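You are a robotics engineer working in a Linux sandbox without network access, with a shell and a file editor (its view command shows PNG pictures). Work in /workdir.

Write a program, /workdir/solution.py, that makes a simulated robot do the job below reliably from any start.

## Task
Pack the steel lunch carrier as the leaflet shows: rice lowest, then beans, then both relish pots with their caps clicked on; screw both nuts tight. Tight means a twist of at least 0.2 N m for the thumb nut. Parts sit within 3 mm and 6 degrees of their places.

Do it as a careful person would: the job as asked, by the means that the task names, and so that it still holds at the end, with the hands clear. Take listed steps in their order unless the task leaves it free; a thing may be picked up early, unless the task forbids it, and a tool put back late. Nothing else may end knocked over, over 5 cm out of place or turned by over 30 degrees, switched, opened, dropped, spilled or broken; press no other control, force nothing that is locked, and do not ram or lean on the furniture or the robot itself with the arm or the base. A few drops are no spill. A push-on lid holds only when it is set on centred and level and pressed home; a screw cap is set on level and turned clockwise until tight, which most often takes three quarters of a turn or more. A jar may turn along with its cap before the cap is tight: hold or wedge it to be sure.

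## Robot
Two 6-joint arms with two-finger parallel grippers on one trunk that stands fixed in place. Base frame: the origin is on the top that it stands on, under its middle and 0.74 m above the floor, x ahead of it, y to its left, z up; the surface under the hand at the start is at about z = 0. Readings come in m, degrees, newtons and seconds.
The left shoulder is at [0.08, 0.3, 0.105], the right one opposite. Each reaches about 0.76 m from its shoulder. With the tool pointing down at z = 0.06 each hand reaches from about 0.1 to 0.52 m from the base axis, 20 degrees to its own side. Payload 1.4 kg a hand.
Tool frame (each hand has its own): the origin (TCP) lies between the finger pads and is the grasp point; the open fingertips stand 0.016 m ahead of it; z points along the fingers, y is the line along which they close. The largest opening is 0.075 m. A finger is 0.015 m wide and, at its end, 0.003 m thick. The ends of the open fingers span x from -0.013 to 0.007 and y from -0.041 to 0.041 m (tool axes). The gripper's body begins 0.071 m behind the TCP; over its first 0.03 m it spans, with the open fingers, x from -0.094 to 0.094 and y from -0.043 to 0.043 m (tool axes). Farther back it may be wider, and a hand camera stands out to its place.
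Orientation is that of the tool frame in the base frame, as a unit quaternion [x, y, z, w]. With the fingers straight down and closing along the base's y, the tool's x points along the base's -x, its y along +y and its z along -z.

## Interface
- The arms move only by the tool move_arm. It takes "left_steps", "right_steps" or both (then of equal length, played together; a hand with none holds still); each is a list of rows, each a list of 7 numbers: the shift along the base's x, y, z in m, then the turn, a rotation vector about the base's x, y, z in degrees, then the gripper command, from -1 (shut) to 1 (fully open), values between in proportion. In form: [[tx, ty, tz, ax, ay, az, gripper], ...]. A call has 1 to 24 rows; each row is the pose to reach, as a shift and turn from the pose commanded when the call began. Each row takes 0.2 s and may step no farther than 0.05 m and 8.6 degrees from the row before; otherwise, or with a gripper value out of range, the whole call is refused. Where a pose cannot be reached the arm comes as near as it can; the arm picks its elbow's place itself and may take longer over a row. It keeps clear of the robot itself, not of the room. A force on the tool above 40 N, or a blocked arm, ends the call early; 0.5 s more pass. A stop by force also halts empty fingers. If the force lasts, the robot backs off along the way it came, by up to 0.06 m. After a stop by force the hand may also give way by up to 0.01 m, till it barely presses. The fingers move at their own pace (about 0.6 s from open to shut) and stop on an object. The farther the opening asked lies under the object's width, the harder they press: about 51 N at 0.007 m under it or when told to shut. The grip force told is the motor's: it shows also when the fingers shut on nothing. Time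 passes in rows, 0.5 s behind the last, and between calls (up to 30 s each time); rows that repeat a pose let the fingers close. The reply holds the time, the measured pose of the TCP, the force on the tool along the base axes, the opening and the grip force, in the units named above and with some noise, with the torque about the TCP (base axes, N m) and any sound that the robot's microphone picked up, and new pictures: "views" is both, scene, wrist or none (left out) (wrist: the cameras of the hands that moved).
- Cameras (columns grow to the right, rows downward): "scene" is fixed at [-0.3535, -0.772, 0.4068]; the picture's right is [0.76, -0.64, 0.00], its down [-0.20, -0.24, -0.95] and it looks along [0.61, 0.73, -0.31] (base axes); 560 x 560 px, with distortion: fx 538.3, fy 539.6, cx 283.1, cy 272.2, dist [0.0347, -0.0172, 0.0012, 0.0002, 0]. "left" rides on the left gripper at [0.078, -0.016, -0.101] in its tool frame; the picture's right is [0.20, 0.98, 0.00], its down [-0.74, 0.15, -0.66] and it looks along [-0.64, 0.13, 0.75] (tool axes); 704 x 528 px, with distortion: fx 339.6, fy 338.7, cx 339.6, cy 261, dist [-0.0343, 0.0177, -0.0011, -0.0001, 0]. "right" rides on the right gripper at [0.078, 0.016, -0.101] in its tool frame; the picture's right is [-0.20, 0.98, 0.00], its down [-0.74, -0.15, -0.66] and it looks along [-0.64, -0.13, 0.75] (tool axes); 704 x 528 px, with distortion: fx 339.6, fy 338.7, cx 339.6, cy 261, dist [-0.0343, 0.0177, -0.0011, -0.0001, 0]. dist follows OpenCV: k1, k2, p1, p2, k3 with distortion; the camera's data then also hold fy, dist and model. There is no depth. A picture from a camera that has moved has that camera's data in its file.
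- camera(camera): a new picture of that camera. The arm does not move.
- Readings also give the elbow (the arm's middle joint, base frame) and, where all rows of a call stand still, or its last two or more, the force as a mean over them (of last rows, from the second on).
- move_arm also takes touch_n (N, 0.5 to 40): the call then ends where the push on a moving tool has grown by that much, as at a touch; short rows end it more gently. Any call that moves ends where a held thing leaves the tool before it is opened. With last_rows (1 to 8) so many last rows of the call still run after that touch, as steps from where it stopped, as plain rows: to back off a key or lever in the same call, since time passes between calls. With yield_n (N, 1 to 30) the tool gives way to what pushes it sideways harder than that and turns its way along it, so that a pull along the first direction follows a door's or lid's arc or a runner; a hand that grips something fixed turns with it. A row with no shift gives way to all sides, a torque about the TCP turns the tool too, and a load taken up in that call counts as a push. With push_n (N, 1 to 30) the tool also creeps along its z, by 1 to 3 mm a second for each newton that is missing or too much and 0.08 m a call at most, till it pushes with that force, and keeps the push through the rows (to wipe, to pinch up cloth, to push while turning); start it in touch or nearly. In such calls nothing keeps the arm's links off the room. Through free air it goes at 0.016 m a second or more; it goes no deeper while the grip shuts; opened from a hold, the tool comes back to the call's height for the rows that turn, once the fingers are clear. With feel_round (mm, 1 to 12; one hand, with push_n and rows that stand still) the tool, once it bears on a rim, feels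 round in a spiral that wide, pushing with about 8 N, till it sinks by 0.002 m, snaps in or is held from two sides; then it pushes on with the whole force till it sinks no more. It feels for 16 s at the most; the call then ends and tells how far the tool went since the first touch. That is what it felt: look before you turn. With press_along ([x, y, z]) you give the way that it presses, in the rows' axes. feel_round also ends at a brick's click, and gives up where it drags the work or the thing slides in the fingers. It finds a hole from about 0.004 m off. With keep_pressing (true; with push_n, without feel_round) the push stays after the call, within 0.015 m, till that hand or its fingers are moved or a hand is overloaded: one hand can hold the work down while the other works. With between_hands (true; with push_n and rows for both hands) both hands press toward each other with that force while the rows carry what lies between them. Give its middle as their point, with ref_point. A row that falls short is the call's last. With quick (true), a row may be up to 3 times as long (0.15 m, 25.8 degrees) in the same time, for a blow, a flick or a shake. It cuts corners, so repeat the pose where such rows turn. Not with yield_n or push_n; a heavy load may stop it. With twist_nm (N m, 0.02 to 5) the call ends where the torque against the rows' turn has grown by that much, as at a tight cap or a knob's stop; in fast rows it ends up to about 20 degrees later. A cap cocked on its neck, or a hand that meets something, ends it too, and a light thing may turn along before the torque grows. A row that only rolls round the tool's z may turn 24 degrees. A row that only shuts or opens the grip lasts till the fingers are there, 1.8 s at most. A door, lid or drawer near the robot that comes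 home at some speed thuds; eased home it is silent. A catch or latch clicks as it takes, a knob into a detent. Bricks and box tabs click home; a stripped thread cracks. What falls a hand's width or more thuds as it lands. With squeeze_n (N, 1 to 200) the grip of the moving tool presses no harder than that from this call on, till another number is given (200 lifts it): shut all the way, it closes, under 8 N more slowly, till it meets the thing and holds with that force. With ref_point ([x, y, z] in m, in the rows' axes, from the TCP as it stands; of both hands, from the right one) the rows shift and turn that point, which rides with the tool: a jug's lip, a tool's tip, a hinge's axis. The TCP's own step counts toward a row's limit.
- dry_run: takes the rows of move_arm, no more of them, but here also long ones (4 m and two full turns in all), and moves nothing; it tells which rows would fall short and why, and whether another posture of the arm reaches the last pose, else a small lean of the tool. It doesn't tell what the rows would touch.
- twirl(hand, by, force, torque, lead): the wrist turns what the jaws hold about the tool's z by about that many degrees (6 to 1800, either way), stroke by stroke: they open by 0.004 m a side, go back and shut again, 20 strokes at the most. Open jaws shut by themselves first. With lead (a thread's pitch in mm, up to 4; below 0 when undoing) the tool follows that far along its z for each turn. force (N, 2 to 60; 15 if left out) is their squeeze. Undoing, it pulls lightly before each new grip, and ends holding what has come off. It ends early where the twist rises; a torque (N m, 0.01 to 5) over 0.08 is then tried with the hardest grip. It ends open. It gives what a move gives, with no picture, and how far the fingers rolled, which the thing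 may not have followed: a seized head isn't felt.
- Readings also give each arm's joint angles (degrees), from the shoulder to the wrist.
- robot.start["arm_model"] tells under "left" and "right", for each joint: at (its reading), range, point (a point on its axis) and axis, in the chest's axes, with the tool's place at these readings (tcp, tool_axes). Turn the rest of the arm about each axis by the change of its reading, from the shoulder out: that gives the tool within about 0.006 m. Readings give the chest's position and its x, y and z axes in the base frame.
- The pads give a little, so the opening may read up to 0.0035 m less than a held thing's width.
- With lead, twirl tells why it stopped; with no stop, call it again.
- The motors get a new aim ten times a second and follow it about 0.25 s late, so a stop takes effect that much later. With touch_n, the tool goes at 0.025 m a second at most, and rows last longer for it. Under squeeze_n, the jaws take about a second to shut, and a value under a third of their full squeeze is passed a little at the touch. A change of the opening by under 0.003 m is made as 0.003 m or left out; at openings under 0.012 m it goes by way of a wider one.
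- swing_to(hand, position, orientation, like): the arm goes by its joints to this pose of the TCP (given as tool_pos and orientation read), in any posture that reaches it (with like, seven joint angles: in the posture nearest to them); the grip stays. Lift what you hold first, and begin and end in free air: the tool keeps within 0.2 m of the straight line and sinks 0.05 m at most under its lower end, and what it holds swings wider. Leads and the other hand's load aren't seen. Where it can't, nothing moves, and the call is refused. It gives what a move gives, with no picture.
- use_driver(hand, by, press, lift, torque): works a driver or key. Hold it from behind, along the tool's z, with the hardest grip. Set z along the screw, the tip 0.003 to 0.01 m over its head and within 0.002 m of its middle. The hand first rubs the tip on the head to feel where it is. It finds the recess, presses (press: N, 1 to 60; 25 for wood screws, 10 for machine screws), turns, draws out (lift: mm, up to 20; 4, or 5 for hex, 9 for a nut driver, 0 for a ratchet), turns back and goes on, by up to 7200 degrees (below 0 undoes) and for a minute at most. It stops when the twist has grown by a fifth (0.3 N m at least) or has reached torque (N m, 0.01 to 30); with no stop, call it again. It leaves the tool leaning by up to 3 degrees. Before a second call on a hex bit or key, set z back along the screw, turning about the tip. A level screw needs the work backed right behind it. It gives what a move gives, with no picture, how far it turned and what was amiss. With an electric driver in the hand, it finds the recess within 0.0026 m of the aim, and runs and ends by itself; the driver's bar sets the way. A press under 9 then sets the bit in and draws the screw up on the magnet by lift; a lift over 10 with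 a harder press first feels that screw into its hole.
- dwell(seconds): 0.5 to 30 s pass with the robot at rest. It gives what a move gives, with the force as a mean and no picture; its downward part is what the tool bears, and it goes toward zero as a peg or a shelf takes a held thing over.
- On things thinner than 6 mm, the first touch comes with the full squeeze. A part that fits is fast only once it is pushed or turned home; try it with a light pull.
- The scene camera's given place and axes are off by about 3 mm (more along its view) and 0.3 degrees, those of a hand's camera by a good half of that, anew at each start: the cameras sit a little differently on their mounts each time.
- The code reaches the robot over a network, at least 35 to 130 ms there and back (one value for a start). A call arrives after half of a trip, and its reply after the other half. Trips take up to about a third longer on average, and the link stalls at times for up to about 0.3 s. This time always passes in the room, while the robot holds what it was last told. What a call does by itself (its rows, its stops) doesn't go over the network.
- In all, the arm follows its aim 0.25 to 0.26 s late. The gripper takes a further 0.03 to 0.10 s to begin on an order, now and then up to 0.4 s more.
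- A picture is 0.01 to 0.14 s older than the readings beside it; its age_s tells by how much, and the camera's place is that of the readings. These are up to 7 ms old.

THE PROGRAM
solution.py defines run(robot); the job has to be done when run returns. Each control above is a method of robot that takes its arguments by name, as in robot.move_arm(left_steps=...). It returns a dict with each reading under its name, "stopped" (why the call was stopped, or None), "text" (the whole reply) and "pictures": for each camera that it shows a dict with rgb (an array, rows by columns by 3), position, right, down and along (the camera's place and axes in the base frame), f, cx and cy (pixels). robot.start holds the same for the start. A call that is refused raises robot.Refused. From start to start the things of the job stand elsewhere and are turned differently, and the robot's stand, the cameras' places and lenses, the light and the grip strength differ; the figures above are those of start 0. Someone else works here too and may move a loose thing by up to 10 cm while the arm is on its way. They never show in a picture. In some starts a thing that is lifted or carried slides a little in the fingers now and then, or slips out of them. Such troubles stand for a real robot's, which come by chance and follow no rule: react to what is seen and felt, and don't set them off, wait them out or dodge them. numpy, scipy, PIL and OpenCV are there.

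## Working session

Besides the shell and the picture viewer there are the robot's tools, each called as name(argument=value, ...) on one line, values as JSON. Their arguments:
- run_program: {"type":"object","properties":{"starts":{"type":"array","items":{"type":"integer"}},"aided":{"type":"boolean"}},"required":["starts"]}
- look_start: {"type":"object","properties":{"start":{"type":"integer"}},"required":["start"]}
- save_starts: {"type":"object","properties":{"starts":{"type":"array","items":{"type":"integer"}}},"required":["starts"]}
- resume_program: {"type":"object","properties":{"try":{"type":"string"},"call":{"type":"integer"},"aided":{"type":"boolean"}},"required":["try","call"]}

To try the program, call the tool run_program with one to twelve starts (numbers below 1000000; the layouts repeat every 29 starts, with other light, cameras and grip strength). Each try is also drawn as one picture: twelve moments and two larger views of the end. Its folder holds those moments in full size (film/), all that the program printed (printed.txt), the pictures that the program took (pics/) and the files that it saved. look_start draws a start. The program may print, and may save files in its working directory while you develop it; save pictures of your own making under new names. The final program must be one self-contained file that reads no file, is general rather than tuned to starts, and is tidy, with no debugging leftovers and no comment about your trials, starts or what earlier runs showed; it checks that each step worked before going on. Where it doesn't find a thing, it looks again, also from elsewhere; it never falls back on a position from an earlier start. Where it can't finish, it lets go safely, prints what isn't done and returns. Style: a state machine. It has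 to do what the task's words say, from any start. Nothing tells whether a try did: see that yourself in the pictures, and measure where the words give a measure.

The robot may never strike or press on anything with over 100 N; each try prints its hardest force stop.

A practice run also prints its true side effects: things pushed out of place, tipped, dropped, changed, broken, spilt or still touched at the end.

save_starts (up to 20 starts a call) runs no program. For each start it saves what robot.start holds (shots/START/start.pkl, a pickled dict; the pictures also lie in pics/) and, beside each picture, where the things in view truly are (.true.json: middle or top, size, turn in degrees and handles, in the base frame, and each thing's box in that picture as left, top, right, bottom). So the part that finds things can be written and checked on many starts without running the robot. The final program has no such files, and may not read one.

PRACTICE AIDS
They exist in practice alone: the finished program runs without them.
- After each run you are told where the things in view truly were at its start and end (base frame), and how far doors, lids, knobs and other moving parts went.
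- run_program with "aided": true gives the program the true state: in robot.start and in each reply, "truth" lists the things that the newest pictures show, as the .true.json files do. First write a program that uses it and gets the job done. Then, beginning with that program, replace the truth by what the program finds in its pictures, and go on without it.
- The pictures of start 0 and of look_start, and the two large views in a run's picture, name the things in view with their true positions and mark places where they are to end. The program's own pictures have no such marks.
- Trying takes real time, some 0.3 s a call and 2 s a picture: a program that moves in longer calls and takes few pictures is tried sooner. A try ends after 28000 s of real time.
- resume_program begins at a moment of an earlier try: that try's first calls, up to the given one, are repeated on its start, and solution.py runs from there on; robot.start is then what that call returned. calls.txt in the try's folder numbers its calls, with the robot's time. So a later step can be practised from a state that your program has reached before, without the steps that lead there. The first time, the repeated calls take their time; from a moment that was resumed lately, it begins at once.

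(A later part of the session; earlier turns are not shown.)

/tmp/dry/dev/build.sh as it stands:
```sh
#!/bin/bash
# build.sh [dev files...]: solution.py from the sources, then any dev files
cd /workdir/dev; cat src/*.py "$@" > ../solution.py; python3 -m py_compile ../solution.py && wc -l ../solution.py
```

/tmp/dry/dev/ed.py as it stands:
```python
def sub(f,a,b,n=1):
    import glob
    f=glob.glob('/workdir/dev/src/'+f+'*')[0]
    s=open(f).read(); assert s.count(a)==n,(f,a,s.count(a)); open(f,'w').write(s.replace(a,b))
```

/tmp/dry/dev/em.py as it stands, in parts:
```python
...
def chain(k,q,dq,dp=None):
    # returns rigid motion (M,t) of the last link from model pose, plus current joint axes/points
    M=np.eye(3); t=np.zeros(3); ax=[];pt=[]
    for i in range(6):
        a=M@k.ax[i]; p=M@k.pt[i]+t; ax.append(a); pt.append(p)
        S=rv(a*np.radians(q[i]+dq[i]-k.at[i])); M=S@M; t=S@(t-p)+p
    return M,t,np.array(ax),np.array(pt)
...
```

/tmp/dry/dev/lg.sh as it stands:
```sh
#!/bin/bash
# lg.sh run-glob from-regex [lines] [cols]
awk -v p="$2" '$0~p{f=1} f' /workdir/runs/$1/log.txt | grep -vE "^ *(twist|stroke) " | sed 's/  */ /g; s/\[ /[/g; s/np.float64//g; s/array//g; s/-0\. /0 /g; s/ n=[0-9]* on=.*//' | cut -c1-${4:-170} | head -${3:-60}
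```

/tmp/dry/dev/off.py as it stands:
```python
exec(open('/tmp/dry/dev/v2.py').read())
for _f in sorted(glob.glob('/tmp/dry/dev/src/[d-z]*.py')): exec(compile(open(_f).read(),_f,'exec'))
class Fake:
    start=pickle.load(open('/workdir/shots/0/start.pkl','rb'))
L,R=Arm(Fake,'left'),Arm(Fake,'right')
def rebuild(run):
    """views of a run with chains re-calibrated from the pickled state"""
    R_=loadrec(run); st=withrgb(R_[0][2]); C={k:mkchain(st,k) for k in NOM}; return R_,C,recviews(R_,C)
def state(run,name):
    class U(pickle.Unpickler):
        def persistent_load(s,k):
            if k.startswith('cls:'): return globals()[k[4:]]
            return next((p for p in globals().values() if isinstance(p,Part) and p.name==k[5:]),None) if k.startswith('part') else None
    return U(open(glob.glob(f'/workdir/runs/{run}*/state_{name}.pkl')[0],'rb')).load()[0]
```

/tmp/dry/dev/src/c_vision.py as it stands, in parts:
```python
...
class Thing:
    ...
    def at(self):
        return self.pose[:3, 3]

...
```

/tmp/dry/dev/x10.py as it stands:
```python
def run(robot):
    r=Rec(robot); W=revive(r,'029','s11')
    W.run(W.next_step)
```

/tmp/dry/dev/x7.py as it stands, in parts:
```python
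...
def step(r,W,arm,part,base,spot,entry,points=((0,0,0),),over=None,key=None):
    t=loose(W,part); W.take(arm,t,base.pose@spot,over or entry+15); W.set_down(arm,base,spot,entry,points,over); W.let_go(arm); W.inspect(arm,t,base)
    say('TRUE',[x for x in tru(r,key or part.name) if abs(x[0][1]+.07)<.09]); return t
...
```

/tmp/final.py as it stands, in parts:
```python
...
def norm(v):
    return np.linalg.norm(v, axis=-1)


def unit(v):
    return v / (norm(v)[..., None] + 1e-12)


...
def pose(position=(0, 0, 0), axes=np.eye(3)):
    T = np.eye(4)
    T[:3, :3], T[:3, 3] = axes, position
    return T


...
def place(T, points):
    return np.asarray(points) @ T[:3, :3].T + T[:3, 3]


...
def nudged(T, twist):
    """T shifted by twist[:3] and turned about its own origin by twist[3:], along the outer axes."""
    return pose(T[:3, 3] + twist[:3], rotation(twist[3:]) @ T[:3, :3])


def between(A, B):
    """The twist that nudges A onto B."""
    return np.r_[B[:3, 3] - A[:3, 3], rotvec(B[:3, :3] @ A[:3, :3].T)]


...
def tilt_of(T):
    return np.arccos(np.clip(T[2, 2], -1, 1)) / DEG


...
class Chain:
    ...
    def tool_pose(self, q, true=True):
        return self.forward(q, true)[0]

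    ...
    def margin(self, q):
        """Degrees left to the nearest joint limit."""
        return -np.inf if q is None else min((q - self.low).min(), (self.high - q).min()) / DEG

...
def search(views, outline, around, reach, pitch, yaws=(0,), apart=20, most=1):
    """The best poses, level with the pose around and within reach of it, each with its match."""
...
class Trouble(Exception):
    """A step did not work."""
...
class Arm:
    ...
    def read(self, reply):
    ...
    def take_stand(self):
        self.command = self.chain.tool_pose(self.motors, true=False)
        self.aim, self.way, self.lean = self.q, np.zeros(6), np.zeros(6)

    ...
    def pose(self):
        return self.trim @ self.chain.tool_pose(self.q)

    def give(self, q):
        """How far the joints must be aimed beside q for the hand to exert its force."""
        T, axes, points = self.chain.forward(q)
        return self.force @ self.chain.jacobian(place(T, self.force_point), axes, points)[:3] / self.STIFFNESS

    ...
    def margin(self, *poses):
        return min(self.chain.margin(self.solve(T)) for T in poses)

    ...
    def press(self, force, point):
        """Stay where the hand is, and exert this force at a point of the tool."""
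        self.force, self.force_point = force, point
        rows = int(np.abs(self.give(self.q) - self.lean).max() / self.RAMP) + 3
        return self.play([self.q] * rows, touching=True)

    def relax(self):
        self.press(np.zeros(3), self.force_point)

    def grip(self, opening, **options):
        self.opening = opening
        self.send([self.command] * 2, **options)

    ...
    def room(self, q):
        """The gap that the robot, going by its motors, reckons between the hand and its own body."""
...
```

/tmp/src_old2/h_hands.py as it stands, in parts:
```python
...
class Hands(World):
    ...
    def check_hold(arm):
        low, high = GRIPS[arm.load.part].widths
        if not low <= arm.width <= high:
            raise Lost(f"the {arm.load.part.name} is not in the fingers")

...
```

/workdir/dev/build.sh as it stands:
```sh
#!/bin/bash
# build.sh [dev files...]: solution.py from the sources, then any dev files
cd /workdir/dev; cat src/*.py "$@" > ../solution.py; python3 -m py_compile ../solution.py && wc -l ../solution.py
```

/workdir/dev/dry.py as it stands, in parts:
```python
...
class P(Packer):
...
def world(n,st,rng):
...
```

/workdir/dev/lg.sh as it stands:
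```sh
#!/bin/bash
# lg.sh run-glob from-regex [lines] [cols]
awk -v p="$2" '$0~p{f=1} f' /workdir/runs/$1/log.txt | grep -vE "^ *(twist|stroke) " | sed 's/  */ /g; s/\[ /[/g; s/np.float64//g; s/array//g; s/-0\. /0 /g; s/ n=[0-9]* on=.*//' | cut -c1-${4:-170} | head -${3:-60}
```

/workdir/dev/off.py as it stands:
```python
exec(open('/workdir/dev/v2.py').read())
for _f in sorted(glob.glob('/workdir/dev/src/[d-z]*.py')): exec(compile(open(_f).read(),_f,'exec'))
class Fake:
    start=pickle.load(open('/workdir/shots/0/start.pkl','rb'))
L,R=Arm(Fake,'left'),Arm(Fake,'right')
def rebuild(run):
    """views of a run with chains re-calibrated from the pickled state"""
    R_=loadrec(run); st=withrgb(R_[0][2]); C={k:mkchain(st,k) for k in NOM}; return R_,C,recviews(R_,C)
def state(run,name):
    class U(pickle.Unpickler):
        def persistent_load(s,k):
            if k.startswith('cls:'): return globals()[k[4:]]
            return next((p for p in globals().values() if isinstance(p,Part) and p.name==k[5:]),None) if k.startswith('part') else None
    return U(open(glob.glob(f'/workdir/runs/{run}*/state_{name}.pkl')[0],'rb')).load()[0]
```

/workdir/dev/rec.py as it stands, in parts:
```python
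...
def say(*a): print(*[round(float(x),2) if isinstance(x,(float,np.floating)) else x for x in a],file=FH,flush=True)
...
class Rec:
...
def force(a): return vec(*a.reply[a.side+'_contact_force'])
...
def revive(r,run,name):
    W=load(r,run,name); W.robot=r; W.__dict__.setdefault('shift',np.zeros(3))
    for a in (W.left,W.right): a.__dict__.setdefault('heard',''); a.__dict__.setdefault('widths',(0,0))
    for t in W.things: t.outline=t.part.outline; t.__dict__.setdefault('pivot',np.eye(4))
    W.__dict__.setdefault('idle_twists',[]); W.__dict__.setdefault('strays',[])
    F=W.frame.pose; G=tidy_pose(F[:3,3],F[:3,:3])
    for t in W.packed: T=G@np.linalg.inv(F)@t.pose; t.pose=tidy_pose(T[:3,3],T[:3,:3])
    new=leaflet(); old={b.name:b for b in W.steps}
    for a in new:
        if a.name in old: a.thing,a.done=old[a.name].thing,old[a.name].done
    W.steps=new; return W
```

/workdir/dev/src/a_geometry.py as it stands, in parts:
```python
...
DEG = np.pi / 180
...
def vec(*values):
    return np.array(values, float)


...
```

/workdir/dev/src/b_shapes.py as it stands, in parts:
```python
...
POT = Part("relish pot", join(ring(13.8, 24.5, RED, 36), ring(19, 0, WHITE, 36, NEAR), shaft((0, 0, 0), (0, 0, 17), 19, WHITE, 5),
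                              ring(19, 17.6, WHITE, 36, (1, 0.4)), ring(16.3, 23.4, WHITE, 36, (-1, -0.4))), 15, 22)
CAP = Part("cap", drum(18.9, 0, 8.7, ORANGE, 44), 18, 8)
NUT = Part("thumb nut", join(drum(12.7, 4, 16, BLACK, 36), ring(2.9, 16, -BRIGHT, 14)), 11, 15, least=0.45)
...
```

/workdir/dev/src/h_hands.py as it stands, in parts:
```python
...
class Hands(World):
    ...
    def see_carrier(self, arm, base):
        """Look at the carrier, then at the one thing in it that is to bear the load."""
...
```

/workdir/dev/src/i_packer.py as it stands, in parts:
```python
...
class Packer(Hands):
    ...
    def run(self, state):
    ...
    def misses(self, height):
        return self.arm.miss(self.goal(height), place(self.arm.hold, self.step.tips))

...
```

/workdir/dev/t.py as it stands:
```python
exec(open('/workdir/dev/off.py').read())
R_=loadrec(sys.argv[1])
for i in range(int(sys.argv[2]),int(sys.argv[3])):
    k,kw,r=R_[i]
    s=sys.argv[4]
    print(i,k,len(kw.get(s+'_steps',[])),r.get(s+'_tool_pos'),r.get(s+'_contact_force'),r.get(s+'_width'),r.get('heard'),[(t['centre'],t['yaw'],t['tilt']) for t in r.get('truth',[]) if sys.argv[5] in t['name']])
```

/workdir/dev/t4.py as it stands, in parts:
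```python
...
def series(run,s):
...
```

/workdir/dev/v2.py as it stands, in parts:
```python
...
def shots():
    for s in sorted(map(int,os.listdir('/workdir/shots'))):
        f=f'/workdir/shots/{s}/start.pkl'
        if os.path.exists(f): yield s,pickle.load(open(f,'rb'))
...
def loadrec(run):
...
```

```bash
cd /workdir/runs; python3 - <<'EOF'
import re,glob,collections,numpy as np
for d in sorted(glob.glob('04[146]_*')+glob.glob('039_*')):
    for s in open(d+'/log.txt').read().split('===== ')[1:]:
        h=s.split('\n')[0]
        if not (h.endswith('pot') or h.endswith('nut')) or 'tighten' in h: continue
        tot=np.zeros(6); st=''; out=[]; flag=0
        for l in s.split('\n'):
            if l.startswith('>'): st=l.split()[1]
            if l.startswith('  shut'): tot=np.zeros(6); out.append('T')
            if 'TROUBLE' in l: out.append('!'+l.split()[-2])
            m=re.search(r'load \[.*?\] \d+ \[(.*?)\]',l)
            if m:
                tot+=np.array(m.group(1).split(),float); a,b=np.linalg.norm(tot[:3]),np.linalg.norm(tot[3:])
                out.append('%s%.1f/%.1f'%(st[0],a,b)); flag|=(st=='carry' and (a>1.8 or b>2.5))
        if flag: print(d,h,*out)
EOF
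```

```text
039_start19 right relish pot T p4.0/2.3 c3.7/2.4
039_start22 left thumb nut T p0.2/4.7 c2.2/4.8 !home c2.4/4.7 !home c2.4/4.6 !home c2.4/4.6 !home c2.4/4.5 !home c2.4/4.4 !home c2.4/4.3 !home c2.7/1.6 !home !there !there !there !there !there !there !there !there !there !there !there !there !there !there
039_start23 left relish pot T p0.1/0.2 T p0.7/0.3 c0.6/0.3 !place T p0.3/0.1 c2.6/1.4
039_start8 left thumb nut T p1.9/0.8 c1.8/0.8
041_start30 cap of the left relish pot T p0.6/0.7 c1.8/2.6 !fingers T p0.8/1.0 c0.7/0.9
041_start30 left thumb nut T p0.4/0.1 c3.1/0.4 !fingers T p1.3/0.6 c2.8/0.5 !home c2.8/0.4 !home c2.9/0.4
041_start32 left thumb nut T p0.3/0.0 c1.8/0.4 !home c1.8/0.4
041_start54 cap of the right relish pot T p0.6/0.0 c2.7/4.0 !fingers T p0.6/0.1 c1.2/1.8
041_start54 right thumb nut T p0.3/0.1 c1.8/0.4
041_start56 cap of the right relish pot T p0.4/0.3 c3.2/4.3 !fingers T p0.4/0.2 c4.2/4.3 !fingers T p0.5/0.3 c0.5/0.4
044_start72 left thumb nut T p0.2/0.0 c1.1/6.7 !there T p0.8/1.0 c0.8/1.1 !home c0.8/1.1
046_start104 cap of the left relish pot T p0.3/0.4 c0.3/0.6 !home c1.4/9.6 !home !found c3.0/19.7 !was !found !was !was !found
046_start112 left relish pot T p1.5/0.7 T p0.7/0.0 c2.5/0.3
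046_start112 left thumb nut T p1.2/1.0 c2.2/1.0
```

```bash
cd /workdir/dev; cat > t6.py <<'EOF'
exec(open('/workdir/dev/off.py').read())
import re
for d in sorted(glob.glob('/workdir/runs/0[34]*_*')):
    if not os.path.exists(d+'/log.txt') or '/043' in d: continue
    T=open(d+'/log.txt').read(); R_=None
    for m in re.finditer(r'TROUBLE the (.*) is not in the fingers (\d+)',T):
        R_=R_ or loadrec(os.path.basename(d)); n=int(m.group(2)); st=re.findall(r'> (\w+) (\d+)',T[:m.start()])[-1]
        off=int(re.search(r'> \w+ (\d+)',T).group(1)); n-=off
        if n>=len(R_): continue
        k,kw,r=R_[n]; s='left' if 'left_steps' in kw else 'right'
        sh=re.findall(r'shut ([\d.]+)',T[:m.start()])
        p=next(x[2] for x in R_[n-1::-1] if s+'_tool_pos' in x[2])
        print(os.path.basename(d),m.group(1),st[0],'+%d'%(n+off-int(st[1])),(vec(*p[s+'_tool_pos'])*1000).round(),'->',(vec(*r[s+'_tool_pos'])*1000).round(),'rows',len(kw[s+'_steps']),(r['stopped'] or '')[11:17],'w',p[s+'_width'],r[s+'_width'],r.get('heard',''))
EOF
python3 t6.py
```

```text
034_start7 rice tin lower +3 [176. -99. 199.] -> [ 178. -108.  169.] rows 9 row 4  w 0.0015 0.0 
035_start7 carrying bar pick +7 [ 340. -275.   52.] -> [ 340. -275.   82.] rows 5 row 5  w 0.0133 0.0 
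037_start2 lid pick +6 [358. 182.  30.] -> [358. 183.  60.] rows 4 row 4  w 0.0165 0.0 
039_start22 lid pick +8 [362. 314.  29.] -> [362. 314.  60.] rows 5 row 5  w 0.0165 0.0 
041_start38 rice tin lower +3 [199. -92. 164.] -> [ 202. -102.   84.] rows 9 row 9  w 0.0029 0.0 
041_start49 carrying bar carry +1 [ 289. -281.   80.] -> [ 303. -191.  193.] rows 24 row 15 w 0.0132 0.0 thud
044_start62 lid carry +1 [358. 434.  54.] -> [389. 383.  86.] rows 24 row 4  w 0.0164 0.0 
044_start62 carrying bar pick +7 [ 292. -274.   52.] -> [ 290. -273.   84.] rows 4 row 4  w 0.0132 0.0 
044_start73 lid pick +7 [362. 315.  30.] -> [361. 315.  60.] rows 4 row 4  w 0.0163 0.0 
044_start75 lid pick +8 [362. 444.  27.] -> [362. 443.  57.] rows 4 row 4  w 0.0163 0.0 
046_start112 rice tin carry +1 [217. 267.  91.] -> [235. 226. 143.] rows 22 row 4  w 0.0031 0.0 
046_start112 carrying bar carry +1 [ 289. -278.   79.] -> [ 303. -252.  117.] rows 19 row 3  w 0.0133 0.0 
```

```bash
cd /workdir/dev; cat > e1.py <<'EOF'
from ed import sub
sub('a_','import itertools\n','import itertools\nimport re\n')
sub('d_','''    def take_stand(self):
        self.command = self.chain.tool_pose(self.motors, true=False)
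''','''    def take_stand(self, command=None):
        """Go on from this commanded pose, or else from the measured one."""
        self.command = self.chain.tool_pose(self.motors, true=False) if command is None else command
''')
sub('d_','''        self.command = commands[-1]
        stopped = self.reply["stopped"] or next((key for key in self.reply if "out of reach" in key), "")
        if stopped:
            self.take_stand()
''','''        stopped = self.reply["stopped"] or ""
        short = next((text for key, text in self.reply.items() if "out of reach" in key), "")
        if stopped or short:
            self.take_stand(None if stopped else self.fallen_short([self.command, *commands], short))
        else:
            self.command = commands[-1]
''')
sub('d_','''        return not stopped

''','''        return not (stopped or short)

    @staticmethod
    def fallen_short(commands, text):
        """The pose that stays commanded after a row has fallen short, where the robot's words tell it."""
        told = re.search(r"row (\\d+):.*short by ([\\d.]+) m and ([\\d.]+) degrees", text)
        if not told:
            return None
        row, shortfall = int(told[1]), vec(float(told[2]) * 1000, float(told[3]) * DEG)
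        back = between(commands[row], commands[row - 1]).reshape(2, 3)
        return nudged(commands[row], (unit(back) * np.minimum(shortfall, norm(back))[:, None]).ravel())

''')
sub('i_','''        """Take the thing and lift it. One picture cannot tell well how a small round part has slid, so that is gripped anew."""
''','')
sub('i_','''        gripped = arm.hold
''','''        self.gripped = arm.hold
''')
sub('i_','''        slide = between(gripped, arm.hold)
        if thing.part in (POT, CAP, NUT) and self.troubles < 2 and (norm(slide[:3]) > 1.8 or norm(slide[3:]) > 2.5 * DEG):
            raise Trouble(f"the {thing.part.name} has slid in the fingers")
''','''        self.check_hold()
''')
sub('i_','''    def rest(self, arm):
''','''    def check_hold(self):
        """One picture cannot tell well how a small round part has slid, so that is gripped anew; each time more is put up with."""
        slide = between(self.gripped, self.arm.hold) / (1 + self.regrips / 2)
        if self.step.part in (POT, CAP, NUT) and (norm(slide[:3]) > 1.8 or norm(slide[3:]) > 2.5 * DEG):
            self.regrips += 1
            raise Trouble(f"the {self.step.part.name} has slid in the fingers")

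    def rest(self, arm):
''')
sub('i_','''        self.see_carrier(arm, self.base)
        return self.line_up
''','''        self.see_carrier(arm, self.base)
        self.check_hold()
        return self.line_up
''')
sub('i_','self.hand = self.origin = self.spot = np.eye(4)','self.hand = self.gripped = self.origin = self.spot = np.eye(4)')
sub('i_','self.troubles, self.jams, self.failed, self.idle_twists = 0, 0, [], []','self.troubles, self.jams, self.regrips, self.failed, self.idle_twists = 0, 0, 0, [], []')
sub('i_','self.troubles, self.jams, self.failed = 0, 0, []','self.troubles, self.jams, self.regrips, self.failed = 0, 0, 0, []')
sub('i_','place(arm.hold, step.tips), 8)','place(arm.hold, step.tips), 14)')
EOF
python3 e1.py; sed -i "s/W.__dict__.setdefault('strays',\[\])/W.__dict__.setdefault('strays',[]); W.__dict__.setdefault('regrips',0)/" rec.py; cat x10.py x14.py; grep -E "== state" ../runs/046_start104/log.txt ../runs/046_start112/log.txt | tr '\n' ' ' | sed 's/..\/runs\/046_start//g; s/\/log.txt:== state//g; s/at call//g'; grep -h -B1 "snap" ../runs/04[46]*/log.txt | grep -c press; grep -h -A1 "snap" ../runs/04[146]*/log.txt | grep press | awk '{print $2}' | sort | uniq -c
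```

```text
def run(robot):
    r=Rec(robot); W=revive(r,'039_start22','s11')
    W.run(W.next_step)
def run(robot):
    r=Rec(robot); W=revive(r,'041_start38','s0')
    send=Arm.send; fired=set()
    def bad(s,commands,**o):
        ok=send(s,commands,**o)
        if s.load and s.load.part in (RICE,LID,BEANS) and W.step.name not in fired and W.at_seat(s.load) and W.misses(0)[:,2].mean()<{RICE:90,LID:22,BEANS:80}[s.load.part]:
            fired.add(W.step.name); s.opening=25; send(s,[s.command]*4); s.opening=0; s.take_stand(); raise Lost('forced drop')
        return ok
    Arm.send=bad
    W.steps=W.steps[:4]
    W.run(W.next_step)
104 s0  32 104 s1  67 104 s2  94 104 s3  121 104 s4  153 104 s5  188 104 s6  235 104 s7  258 112 s0  32 112 s1  96 112 s2  124 112 s3  151 112 s4  175 112 s5  204 112 s6  245 112 s7  267 112 s8  302 112 s9  328 112 s10  355 112 s11  400 112 s12  513 112 s13  603 112 s14  773 112 s15  875 112 s16  889 112 s17  902 112 s18  925 112 s19  955 26
      2 15
     38 18
      8 21
```

```bash
cd /workdir/dev; cat > dryc.py <<'EOF'
LIB=1
exec(open('/workdir/dev/dry.py').read())
import io,contextlib
S=dict(shots()); O=[]
def pc(s):
    a=s.arm; a.force_point=place(a.hold,Z*8); o=[]
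    for f in (0,18,24):
        a.force=-Z*f; q=a.q+a.give(a.q); o.append((round(a.room(q)),round(a.chain.margin(q))))
    a.force=Z*0; O.append((round(180-tilt_of(a.pose)),o)); a.heard='snap'; return s.release
P.press_cap=pc
for n in map(int,sys.argv[1:]):
    if n not in S: continue
    W=world(n,S[n],np.random.default_rng(n+100*int(os.environ.get('SEED',0)))); O.clear()
    for st in W.steps[:7]:
        t=next(t for t in W.things if t.part is st.part and t not in W.packed); t.pose=(st.on.thing if st.on else W.frame).pose@pose(st.spot); st.thing,st.done=t,True; W.packed.append(t)
    W.steps=W.steps[:9]
    with contextlib.redirect_stdout(io.StringIO()): W.run(W.next_step)
    if min(min(o[1][2]) for o in O)<6: print(n,W.frame.at[:2].round(),*O,flush=True)
EOF
(python3 dryc.py $(seq 0 14) > /tmp/m1.txt 2>&1 & python3 dryc.py $(seq 15 28) > /tmp/m2.txt 2>&1; wait); cat /tmp/m1.txt /tmp/m2.txt | cut -c1-160
python3 - <<'EOF'
exec(open('/workdir/dev/t4.py').read().split('if __name__')[0])
for c in series('046_start104','right'):
    if c and c[0] in (306,307): print(c[0],R.room(c[2]*DEG),c[2].round())
EOF
```

```text
306 12.559792707755491 [ 45. -30. 139.  43.  65. -23.]
307 1.7825937566865662 [ 44. -29. 140.  45.  66. -23.]
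```

```bash
cd /workdir/dev; cat > x10.py <<'EOF'
def run(robot):
    r=Rec(robot); W=revive(r,'046_start104','s7')
    def press_cap():
        arm=W.arm; arm.grip(0,squeeze_n=45)
        for push in range(12,37,3):
            ok=arm.press(-Z*push,place(arm.hold,Z*8)); say('  press',push,ok,W.misses(0).ravel(),force(arm))
            if not ok: break
        arm.relax(); say('  relaxed',W.misses(0).ravel(),force(arm))
        return W.release
    W.press_cap=press_cap
    W.steps=W.steps[:9]
    W.run(W.next_step)
EOF
./build.sh rec.py x10.py
```

```text
2053 ../solution.py
```

resume_program(try="046_start104", call=258, aided=true)

```text
start 104: the program ran to its end; ended at 982 s after 432 calls; force stops 0; side effects: none; picture: runs/047_start104/film.png
truly, at the start (base frame, m): lunch carrier frame middle [0.208, -0.083, 0.084], turned -95.0 degrees; rice tin middle [0.205, 0.314, 0.031], turned 0.0 degrees; dished tin lid middle [0.363, 0.444, 0.015], turned 180.0 degrees; bean tin middle [0.205, 0.184, 0.031], turned 0.0 degrees; dished tin lid middle [0.363, 0.314, 0.015], turned 180.0 degrees; relish tin middle [0.205, 0.444, 0.031], turned 0.0 degrees; dished tin lid middle [0.363, 0.184, 0.015], turned 180.0 degrees; relish pot middle [0.161, -0.308, 0.02], turned 179.0 degrees; carrying bar middle [0.291, -0.288, 0.032], turned -91.0 degrees; red lunch spoon middle [0.319, -0.379, 0.078], turned -91.0 degrees; blue lunch fork middle [0.318, -0.429, 0.077], turned -91.0 degrees; relish pot cap middle [0.23, -0.242, 0.013], turned 179.0 degrees; thumb nut middle [0.158, -0.415, 0.016], turned 179.0 degrees; relish pot cap middle [0.229, -0.31, 0.013], turned 179.0 degrees; thumb nut middle [0.226, -0.416, 0.016], turned 179.0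 degrees; large green board middle [0.275, 0.314, 0.004], turned -90.0 degrees
truly, at the end (base frame, m): lunch carrier frame middle [0.208, -0.083, 0.084], turned -95.0 degrees; rice tin middle [0.194, -0.081, 0.029], turned -94.0 degrees; dished tin lid middle [0.194, -0.081, 0.096], turned 118.0 degrees; bean tin middle [0.193, -0.081, 0.077], turned -94.0 degrees; dished tin lid middle [0.194, -0.082, 0.048], turned 158.0 degrees; relish tin middle [0.194, -0.081, 0.125], turned -95.0 degrees; dished tin lid middle [0.363, 0.184, 0.015], turned 180.0 degrees; carrying bar middle [0.291, -0.288, 0.032], turned -91.0 degrees; red lunch spoon middle [0.319, -0.379, 0.078], turned -91.0 degrees; blue lunch fork middle [0.318, -0.429, 0.077], turned -91.0 degrees; relish pot cap middle [0.23, -0.242, 0.013], turned 179.0 degrees; thumb nut middle [0.158, -0.415, 0.016], turned 179.0 degrees; relish pot cap middle [0.229, -0.31, 0.013], turned 179.0 degrees; thumb nut middle [0.226, -0.416, 0.016], turned 179.0 degrees; large green board middle [0.275, 0.314, 0.004], turned -90.0 degrees; small green board middle [0.245, -0.332, 0.019], turned -91.0 degrees
right relish pot: Can't get local object 'run.<locals>.press_cap'
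right relish pot: Can't get local object 'run.<locals>.press_cap'
right relish pot: Can't get local object 'run.<locals>.press_cap'
right relish pot: Can't get local object 'run.<locals>.press_cap'
right relish pot: Can't get local object 'run.<locals>.press_cap'
right relish pot: Can't get local object 'run.<locals>.press_cap'
right relish pot: Can't get local object 'run.<locals>.press_cap'
right relish pot: Can't get local object 'run.<locals>.press_cap'
right relish pot: Can't get local object 'run.<locals>.press_cap'
right relish pot: Can't get local object 'run.<locals>.press_cap'
right relish pot: Can't get local object 'run.<locals>.press_cap'
right relish pot: Can't get local object 'run.<locals>.press_cap'
right relish pot: Can't get local object 'run.<locals>.press_cap'
right relish pot: Can't get local object 'run.<locals>.press_cap'
right relish pot: Can't get local object 'run.<locals>.press_cap'
right relish pot: Can't get local object 'run.<locals>.press_cap'
right relish pot: Can't get local object 'run.<locals>.press_cap'
right relish pot: Can't get local object 'run.<locals>.press_cap'
right relish pot: Can't get local object 'run.<locals>.press_cap'
right relish pot: Can't get local object 'run.<locals>.press_cap'
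right relish pot: Can't get local object 'run.<locals>.press_cap'
Not done: cap of the left relish pot, cap of the right relish pot
```

```bash
cd /workdir/dev; ./lg.sh '047*' '=====' 200 150 | grep -E "=====|set|press |relax|TROUBLE|PLACED|#.*(reach,|snap|stop)|down 0|load|rebase"
```

```text
(no output)
```

```bash
cd /workdir/dev; sed -i 's/def press_cap():/def press_cap(W):/; s/W.press_cap=press_cap/Packer.press_cap=press_cap/' x10.py; ./build.sh rec.py x10.py
```

```text
2053 ../solution.py
```

resume_program(try="046_start104", call=258, aided=true)

```text
start 104: the program ran to its end; ended at 637 s after 119 calls; force stops 0; side effects: none; picture: runs/048_start104/film.png
truly, at the start (base frame, m): lunch carrier frame middle [0.208, -0.083, 0.084], turned -95.0 degrees; rice tin middle [0.205, 0.314, 0.031], turned 0.0 degrees; dished tin lid middle [0.363, 0.444, 0.015], turned 180.0 degrees; bean tin middle [0.205, 0.184, 0.031], turned 0.0 degrees; dished tin lid middle [0.363, 0.314, 0.015], turned 180.0 degrees; relish tin middle [0.205, 0.444, 0.031], turned 0.0 degrees; dished tin lid middle [0.363, 0.184, 0.015], turned 180.0 degrees; relish pot middle [0.161, -0.308, 0.02], turned 179.0 degrees; carrying bar middle [0.291, -0.288, 0.032], turned -91.0 degrees; red lunch spoon middle [0.319, -0.379, 0.078], turned -91.0 degrees; blue lunch fork middle [0.318, -0.429, 0.077], turned -91.0 degrees; relish pot cap middle [0.23, -0.242, 0.013], turned 179.0 degrees; thumb nut middle [0.158, -0.415, 0.016], turned 179.0 degrees; relish pot cap middle [0.229, -0.31, 0.013], turned 179.0 degrees; thumb nut middle [0.226, -0.416, 0.016], turned 179.0 degrees; large green board middle [0.275, 0.314, 0.004], turned -90.0 degrees
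truly, at the end (base frame, m): lunch carrier frame middle [0.208, -0.083, 0.084], turned -95.0 degrees; rice tin middle [0.194, -0.081, 0.029], turned -94.0 degrees; dished tin lid middle [0.194, -0.081, 0.096], turned 118.0 degrees; bean tin middle [0.194, -0.081, 0.077], turned -95.0 degrees; dished tin lid middle [0.195, -0.082, 0.048], turned 158.0 degrees; relish tin middle [0.194, -0.081, 0.125], turned -95.0 degrees; dished tin lid middle [0.363, 0.184, 0.015], turned 180.0 degrees; carrying bar middle [0.291, -0.288, 0.032], turned -91.0 degrees; red lunch spoon middle [0.319, -0.379, 0.078], turned -91.0 degrees; blue lunch fork middle [0.318, -0.429, 0.077], turned -91.0 degrees; thumb nut middle [0.158, -0.415, 0.016], turned 179.0 degrees; thumb nut middle [0.226, -0.416, 0.016], turned 179.0 degrees; large green board middle [0.275, 0.314, 0.004], turned -90.0 degrees; small green board middle [0.245, -0.332, 0.019], turned -91.0 degrees; green checked napkin middle [0.552, 0.398, 0.02], its own corners [[0.562, 0.414, 0.001], [0.458, 0.465, 0.001], [0.479, 0.312, 0.001], [0.632, 0.33, 0.011]], 27% lying open; lunch carrier leaflet middle [0.542, -0.084, 0.133], turned -90.0 degrees
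cap of the right relish pot: the cap of the right relish pot does not go home
cap of the right relish pot: the cap of the right relish pot does not go home
cap of the right relish pot: the cap has slid in the fingers
cap of the right relish pot: the cap is not in the fingers
The lunch carrier is packed.
```

```bash
cd /workdir/dev; ./lg.sh '048*' '=====' 200 150 | grep -E "=====|set|press |relax|TROUBLE|PLACED|#.*(reach,|snap|stop)|down 0|load|rebase"
```

```text
===== cap of the left relish pot
 load [1.05, 0.99] 2 [-0.12 0.08 0.32 0.46 -0.26 0.04] 37.2
 load [1.04, 0.98] 2 [-0.03 -0.05 0.05 0.24 -0.21 0.02] 37.2
 set [-0.04 -0.05 -0.98]
 down 0 [-1. -2.97 2.19] [-0.1 0.7 5.7]
 press 12 True [-0.24 -3.91 1.12] [-1.5 -0.2 11.9]
 press 15 True [-0.35 -4.99 -0.46] [-0.2 -0.3 14.8]
 # 280 move_arm {'heard': 'snap'}
 press 18 True [0.08 -5.12 -3.45] [0.7 -1. 15.3]
 press 21 True [-0.03 -6.07 -4.61] [-0.5 -0.7 20.5]
 press 24 True [-0.09 -7.08 -6.07] [0.8 0.8 23.1]
 press 27 True [0.09 -7.39 -6.38] [-0.6 1. 27.1]
 press 30 True [0.57 -7.53 -6.87] [-0.6 1.1 29.5]
 press 33 True [0.49 -7.51 -7.39] [-0.6 0.3 31.8]
 press 36 True [0.57 -8.06 -8.5 ] [0. 0.6 33.9]
 relaxed [0.98 -1.29 0.37] [-2.8 -1.1 3.1]
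 PLACED cap of the left relish pot [0.92, 0.81, 0.79] [0.23 0.03 0.75 0.52 -0.21 0 ] ('TRUE', ([-23.9, 1. , 123. ]), -69, 0)
===== cap of the right relish pot
 load [1.06, 1.0] 2 [-0.01 0.02 -0.21 -0.02 0.08 0. ] 36.5
 load [0.06, 0.3] 11 [0.26 -0.34 -0.13 -0.07 -0.04 -0.04] 36.3
 set [-0.12 -0.05 0.17]
 down 0 [-0.78 0.18 5.47] [-1.3 -0.9 5.6]
TROUBLE the cap of the right relish pot does not go home 311
 load [0.17, 0.26] 11 [-0.52 -0.84 -0.85 -0.25 0.15 0.03] 36.3
 set [-0.11 0.19 0.18]
 down 0 [-0.65 -1.08 4.42] [1. 1. 8.2]
TROUBLE the cap of the right relish pot does not go home 319
 load [0.46, 0.61] 2 [-0.82 0.05 -1.77 -1.08 3.48 0.51] 36.3
TROUBLE the cap has slid in the fingers 326
TROUBLE the cap is not in the fingers 338
 load [1.06, 1.0] 2 [-0.09 -0.12 -0.18 0.03 0.11 -0.02] 37.2
 load [0.75, 0.66] 2 [-0.21 0.11 -0.06 -0.05 0.05 0.03] 37.2
 set [0.34 0.05 0.13]
 down 0 [-1.07 0.07 1.28] [-2.2 -3.1 1. ]
 press 12 True [-1.94 0.29 0.79] [-0.8 -0.5 9.3]
 press 15 True [-2.06 0.37 0.37] [-0.4 -1.5 13.8]
 # 363 move_arm {'heard': 'snap'}
 press 18 True [-2.1 0.45 -0.81] [0.3 0.5 16.7]
 press 21 True [-2.2 0.7 -1.15] [-1.1 -1.4 18.8]
 press 24 True [-1.87 0.96 -2.89] [-0.5 -1.4 21.6]
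 press 27 True [-2.64 0.06 -4.93] [-0.2 -1.4 25.1]
 press 30 True [-2.11 -0.34 -5.28] [0.3 -0.2 28.3]
 press 33 True [-2.37 -0.11 -5.45] [-0.3 -0.8 30. ]
 press 36 True [-2.7 0.26 -6.17] [0.5 0. 33.3]
 relaxed [-1.53 1.19 -0.6 ] [-0.7 -1.5 4.2]
 PLACED cap of the right relish pot [0.94, 0.85, 0.85] [0.33 1.14 -0.21 0.03 -0.06 0 ] ('TRUE', ([21.3, -0.1, 123. ]), 24, 0)
```

```bash
cd /workdir/runs/048_start104; ls p*.jpg | sort -V | tr '\n' ' '; cd /workdir/dev; python3 t.py 048_start104 36 82 right cap | grep -v camera | awk 'NR%3==1' | sed 's/None//g; s/move_arm//' | cut -c1-190; cd /workdir/runs/048_start104; python3 - <<'EOF'
import cv2,numpy as np,glob
fs=sorted(glob.glob('p*.jpg'),key=lambda f:int(f[1:-4]))
fs=[f for f in fs if 295<int(f[1:-4])<360][:8]
ims=[]
for f in fs:
    im=cv2.imread(f)[330:720,330:750].copy(); im=cv2.resize(im,None,fx=.75,fy=.75,interpolation=cv2.INTER_AREA)
    cv2.putText(im,f,(4,16),0,.55,(0,255,255),1); ims.append(im)
while len(ims)%4: ims.append(ims[0]*0)
cv2.imwrite('/tmp/m.png',np.vstack([np.hstack(ims[i:i+4]) for i in range(0,len(ims),4)]))
EOF
```

```text
p262.jpg p270.jpg p293.jpg p297.jpg p305.jpg p315.jpg p323.jpg p326.jpg p335.jpg p342.jpg p346.jpg p354.jpg p376.jpg 36 dry_run 6     [([0.23, -0.242, 0.013], 179.0, 0), ([0.197, -0.058, 0.128], -164.0, 0)]
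40  4 [0.2286, -0.244, 0.0278] [0.6, -0.4, -0.1] 0.0449  [([0.23, -0.242, 0.013], 179.0, 0), ([0.197, -0.058, 0.128], -164.0, 0)]
43 dwell 0 [0.2272, -0.2434, 0.0568] [0.3, -0.1, -1.1] 0.0365  [([0.23, -0.241, 0.043], 179.0, 0), ([0.197, -0.058, 0.128], -164.0, 0)]
48  4 [0.1951, -0.1142, 0.1524] [0.1, 2.3, 1.1] 0.0363  [([0.192, -0.104, 0.133], -112.0, 1), ([0.197, -0.058, 0.128], -164.0, 0)]
51  6 [0.1944, -0.1135, 0.1482] [0.4, 0.9, 6.1] 0.0363  [([0.192, -0.103, 0.129], -112.0, 0), ([0.197, -0.058, 0.128], -164.0, 0)]
54  3 [0.1939, -0.1137, 0.1593] [0.2, -0.1, -1.3] 0.0363  [([0.191, -0.103, 0.14], -111.0, 1), ([0.197, -0.058, 0.128], -164.0, 0)]
58  4 [0.1951, -0.1127, 0.1546] [1.5, 0.4, 0.3] 0.0363  [([0.192, -0.103, 0.135], -112.0, 1), ([0.197, -0.058, 0.128], -164.0, 0)]
61  3 [0.1943, -0.1141, 0.1476] [1.0, 1.0, 8.2] 0.0363  [([0.192, -0.104, 0.129], -112.0, 0), ([0.197, -0.058, 0.128], -164.0, 0)]
64 dwell 0 [0.2262, -0.277, 0.1689] [-0.1, 0.6, 0.8] 0.0363  [([0.229, -0.269, 0.153], -93.0, 10), ([0.197, -0.058, 0.128], -164.0, 0)]
69  18 [0.2286, -0.2434, 0.0612] [-0.1, 0.3, -0.1] 0.0363  [([0.23, -0.24, 0.043], 178.0, 1), ([0.197, -0.058, 0.128], -164.0, 0)]
72  3 [0.229, -0.246, 0.0318] [0.3, -0.1, -1.1] 0.0363  [([0.231, -0.243, 0.014], 177.0, 0), ([0.197, -0.058, 0.128], -164.0, 0)]
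75  3 [0.2283, -0.2458, 0.0571] [-0.8, 0.8, -0.5] 0.0454  [([0.231, -0.244, 0.013], 177.0, 0), ([0.197, -0.058, 0.128], -164.0, 0)]
79  2 [0.2301, -0.2455, 0.028] [1.9, -0.4, -0.1] 0.0454  [([0.196, -0.318, 0.013], 173.0, 0), ([0.197, -0.058, 0.128], -164.0, 0)]
```

View /tmp/m.png

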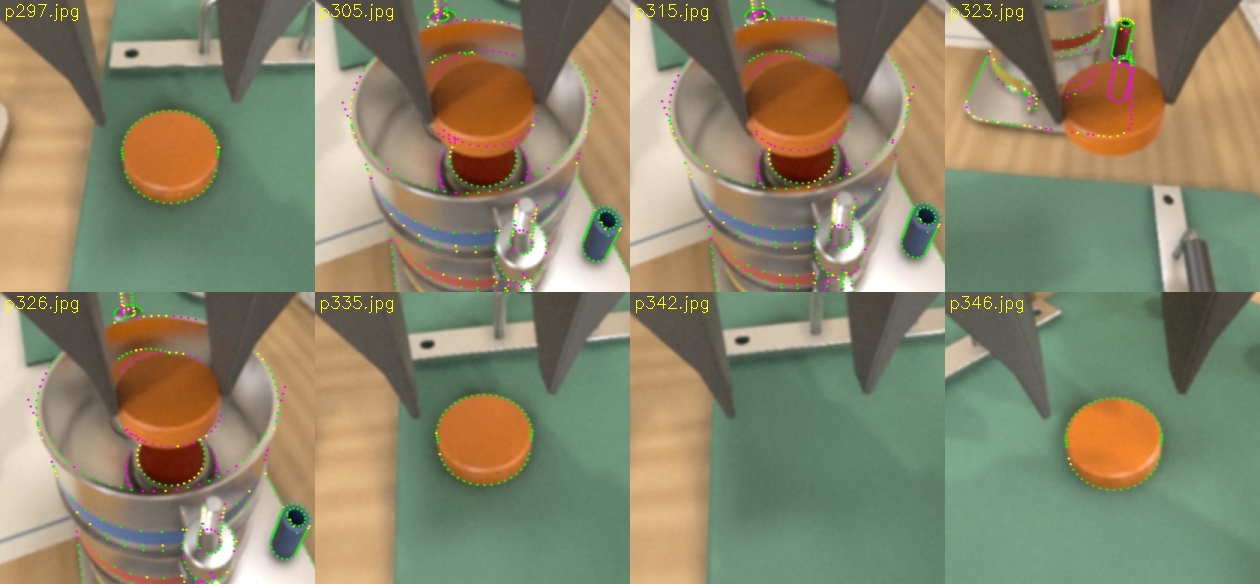

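```bash
cd /workdir/runs; python3 - <<'EOF'
import re,glob,collections,numpy as np
D=collections.defaultdict(list)
for d in sorted(glob.glob('04[146]_*')+glob.glob('039_*')):
    for s in open(d+'/log.txt').read().split('===== ')[1:]:
        h=s.split('\n')[0]; k='cap' if h.startswith('cap') else 'lid' if h.startswith('lid') else h.split()[-1]
        for m in re.finditer(r'load \[(.*?)\] (\d+)',s):
            q=max(map(float,m.group(1).split(','))); D[k].append(q)
            if int(m.group(2))>4: print(d,h,m.group(0))
for k,v in D.items(): print(k,len(v),np.percentile(v,[0,1,5,50]).round(2))
EOF
```

```text
039_start14 left relish pot load [0.52, 0.45] 11
039_start14 left relish pot load [0.5, 0.47] 11
039_start17 left relish pot load [0.45, 0.4] 11
039_start19 left relish pot load [0.48, 0.42] 11
039_start21 left relish pot load [0.48, 0.42] 11
039_start21 cap of the right relish pot load [0.5, 0.37] 11
039_start22 left relish pot load [0.44, 0.38] 11
039_start22 cap of the right relish pot load [0.5, 0.47] 11
039_start23 left relish pot load [0.44, 0.38] 11
039_start23 left relish pot load [0.18, 0.13] 11
039_start8 left relish pot load [0.46, 0.41] 11
039_start8 cap of the right relish pot load [0.48, 0.42] 11
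041_start29 left relish pot load [0.35, 0.37] 11
041_start29 left relish pot load [0.52, 0.44] 11
041_start30 cap of the right relish pot load [0.47, 0.4] 11
041_start32 rice tin load [0.44, 0.46] 11
041_start32 left relish pot load [0.44, 0.37] 11
041_start39 left relish pot load [0.3, 0.22] 11
041_start39 left relish pot load [0.45, 0.46] 11
041_start39 cap of the right relish pot load [0.44, 0.43] 11
041_start41 left relish pot load [0.44, 0.41] 11
041_start53 rice tin load [0.29, 0.26] 11
041_start53 bean tin load [0.28, 0.34] 11
041_start53 left relish pot load [0.47, 0.42] 11
041_start54 left relish pot load [0.41, 0.41] 11
041_start55 left relish pot load [0.39, 0.37] 11
041_start55 left relish pot load [0.44, 0.4] 11
041_start55 left relish pot load [0.47, 0.46] 11
044_start60 left relish pot load [0.48, 0.44] 11
044_start60 cap of the right relish pot load [0.47, 0.48] 11
044_start62 left relish pot load [0.47, 0.45] 11
044_start63 left relish pot load [0.45, 0.37] 11
044_start64 left relish pot load [0.42, 0.35] 11
044_start66 cap of the right relish pot load [0.46, 0.4] 11
044_start69 left relish pot load [0.55, 0.46] 11
044_start71 left relish pot load [0.45, 0.37] 11
044_start71 left relish pot load [0.53, 0.45] 11
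044_start71 cap of the right relish pot load [0.51, 0.43] 11
044_start72 left relish pot load [0.2, 0.18] 11
044_start72 left relish pot load [0.52, 0.48] 11
044_start73 rice tin load [0.25, 0.21] 11
044_start73 left relish pot load [0.41, 0.35] 11
044_start73 cap of the right relish pot load [0.4, 0.55] 11
044_start75 bean tin load [0.32, 0.31] 11
044_start76 left relish pot load [0.39, 0.29] 11
044_start76 cap of the right relish pot load [0.53, 0.48] 11
044_start77 left relish pot load [0.46, 0.4] 11
046_start104 rice tin load [0.33, 0.25] 11
046_start104 left relish pot load [0.44, 0.43] 11
046_start112 rice tin load [0.42, 0.41] 11
046_start112 rice tin load [0.16, 0.28] 11
046_start112 left relish pot load [0.29, 0.32] 11
tin 309 [0.25 0.32 0.78 0.88]
lid 295 [0.55 0.57 0.59 0.75]
pot 170 [0.18 0.27 0.41 0.71]
cap 141 [0.44 0.46 0.51 0.98]
bar 118 [0.6  0.65 0.68 0.79]
nut 154 [0.74 0.8  0.83 1.  ]
spoon 63 [0.62 0.65 0.75 0.82]
fork 69 [0.69 0.72 0.76 0.84]
```

```bash
cd /workdir/dev; ls; wc -l src/*.py; cat final.sh build.sh
```

```text
ba1.py
ba2.py
bar2.py
bar3.py
build.sh
calls.py
crop.py
cut.py
cut2.py
cut3.py
cut4.py
dq.py
dry.py
dryc.py
drym.py
e1.py
e_.py
ear1.py
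ed.py
em.py
final.sh
final_v1.py
head.txt
hull.py
jumps.py
kin.py
last.sh
lg.sh
lib0.py
mont.py
nut1.py
off.py
poses_006_start1.pkl
poses_006_start9.pkl
pot1.py
rec.py
reg.py
roomfit.py
roomfit2.py
sfm.py
shapefit.py
src
sum.sh
sv.py
t.py
t2.py
t3.py
t4.py
t5.py
t6.py
t_survey.py
tail.txt
v0.py
v1.py
v2.py
x1.py
x10.py
x11.py
x12.py
x13.py
x14.py
x2.py
x3.py
x4.py
x5.py
x6.py
x7.py
x8.py
x9.py
  197 src/a_geometry.py
  209 src/b_shapes.py
  255 src/c_vision.py
  304 src/d_arm.py
   93 src/e_survey.py
  107 src/f_world.py
  119 src/g_grips.py
  199 src/h_hands.py
  481 src/i_packer.py
 1964 total
#!/bin/bash
cd /workdir/dev; (cat head.txt; cat src/*.py | grep -v '#D$'; cat tail.txt) > ${1:-../solution.py}; python3 -m py_compile ${1:-../solution.py} && wc -l ${1:-../solution.py}
#!/bin/bash
# build.sh [dev files...]: solution.py from the sources, then any dev files
cd /workdir/dev; cat src/*.py "$@" > ../solution.py; python3 -m py_compile ../solution.py && wc -l ../solution.py
```

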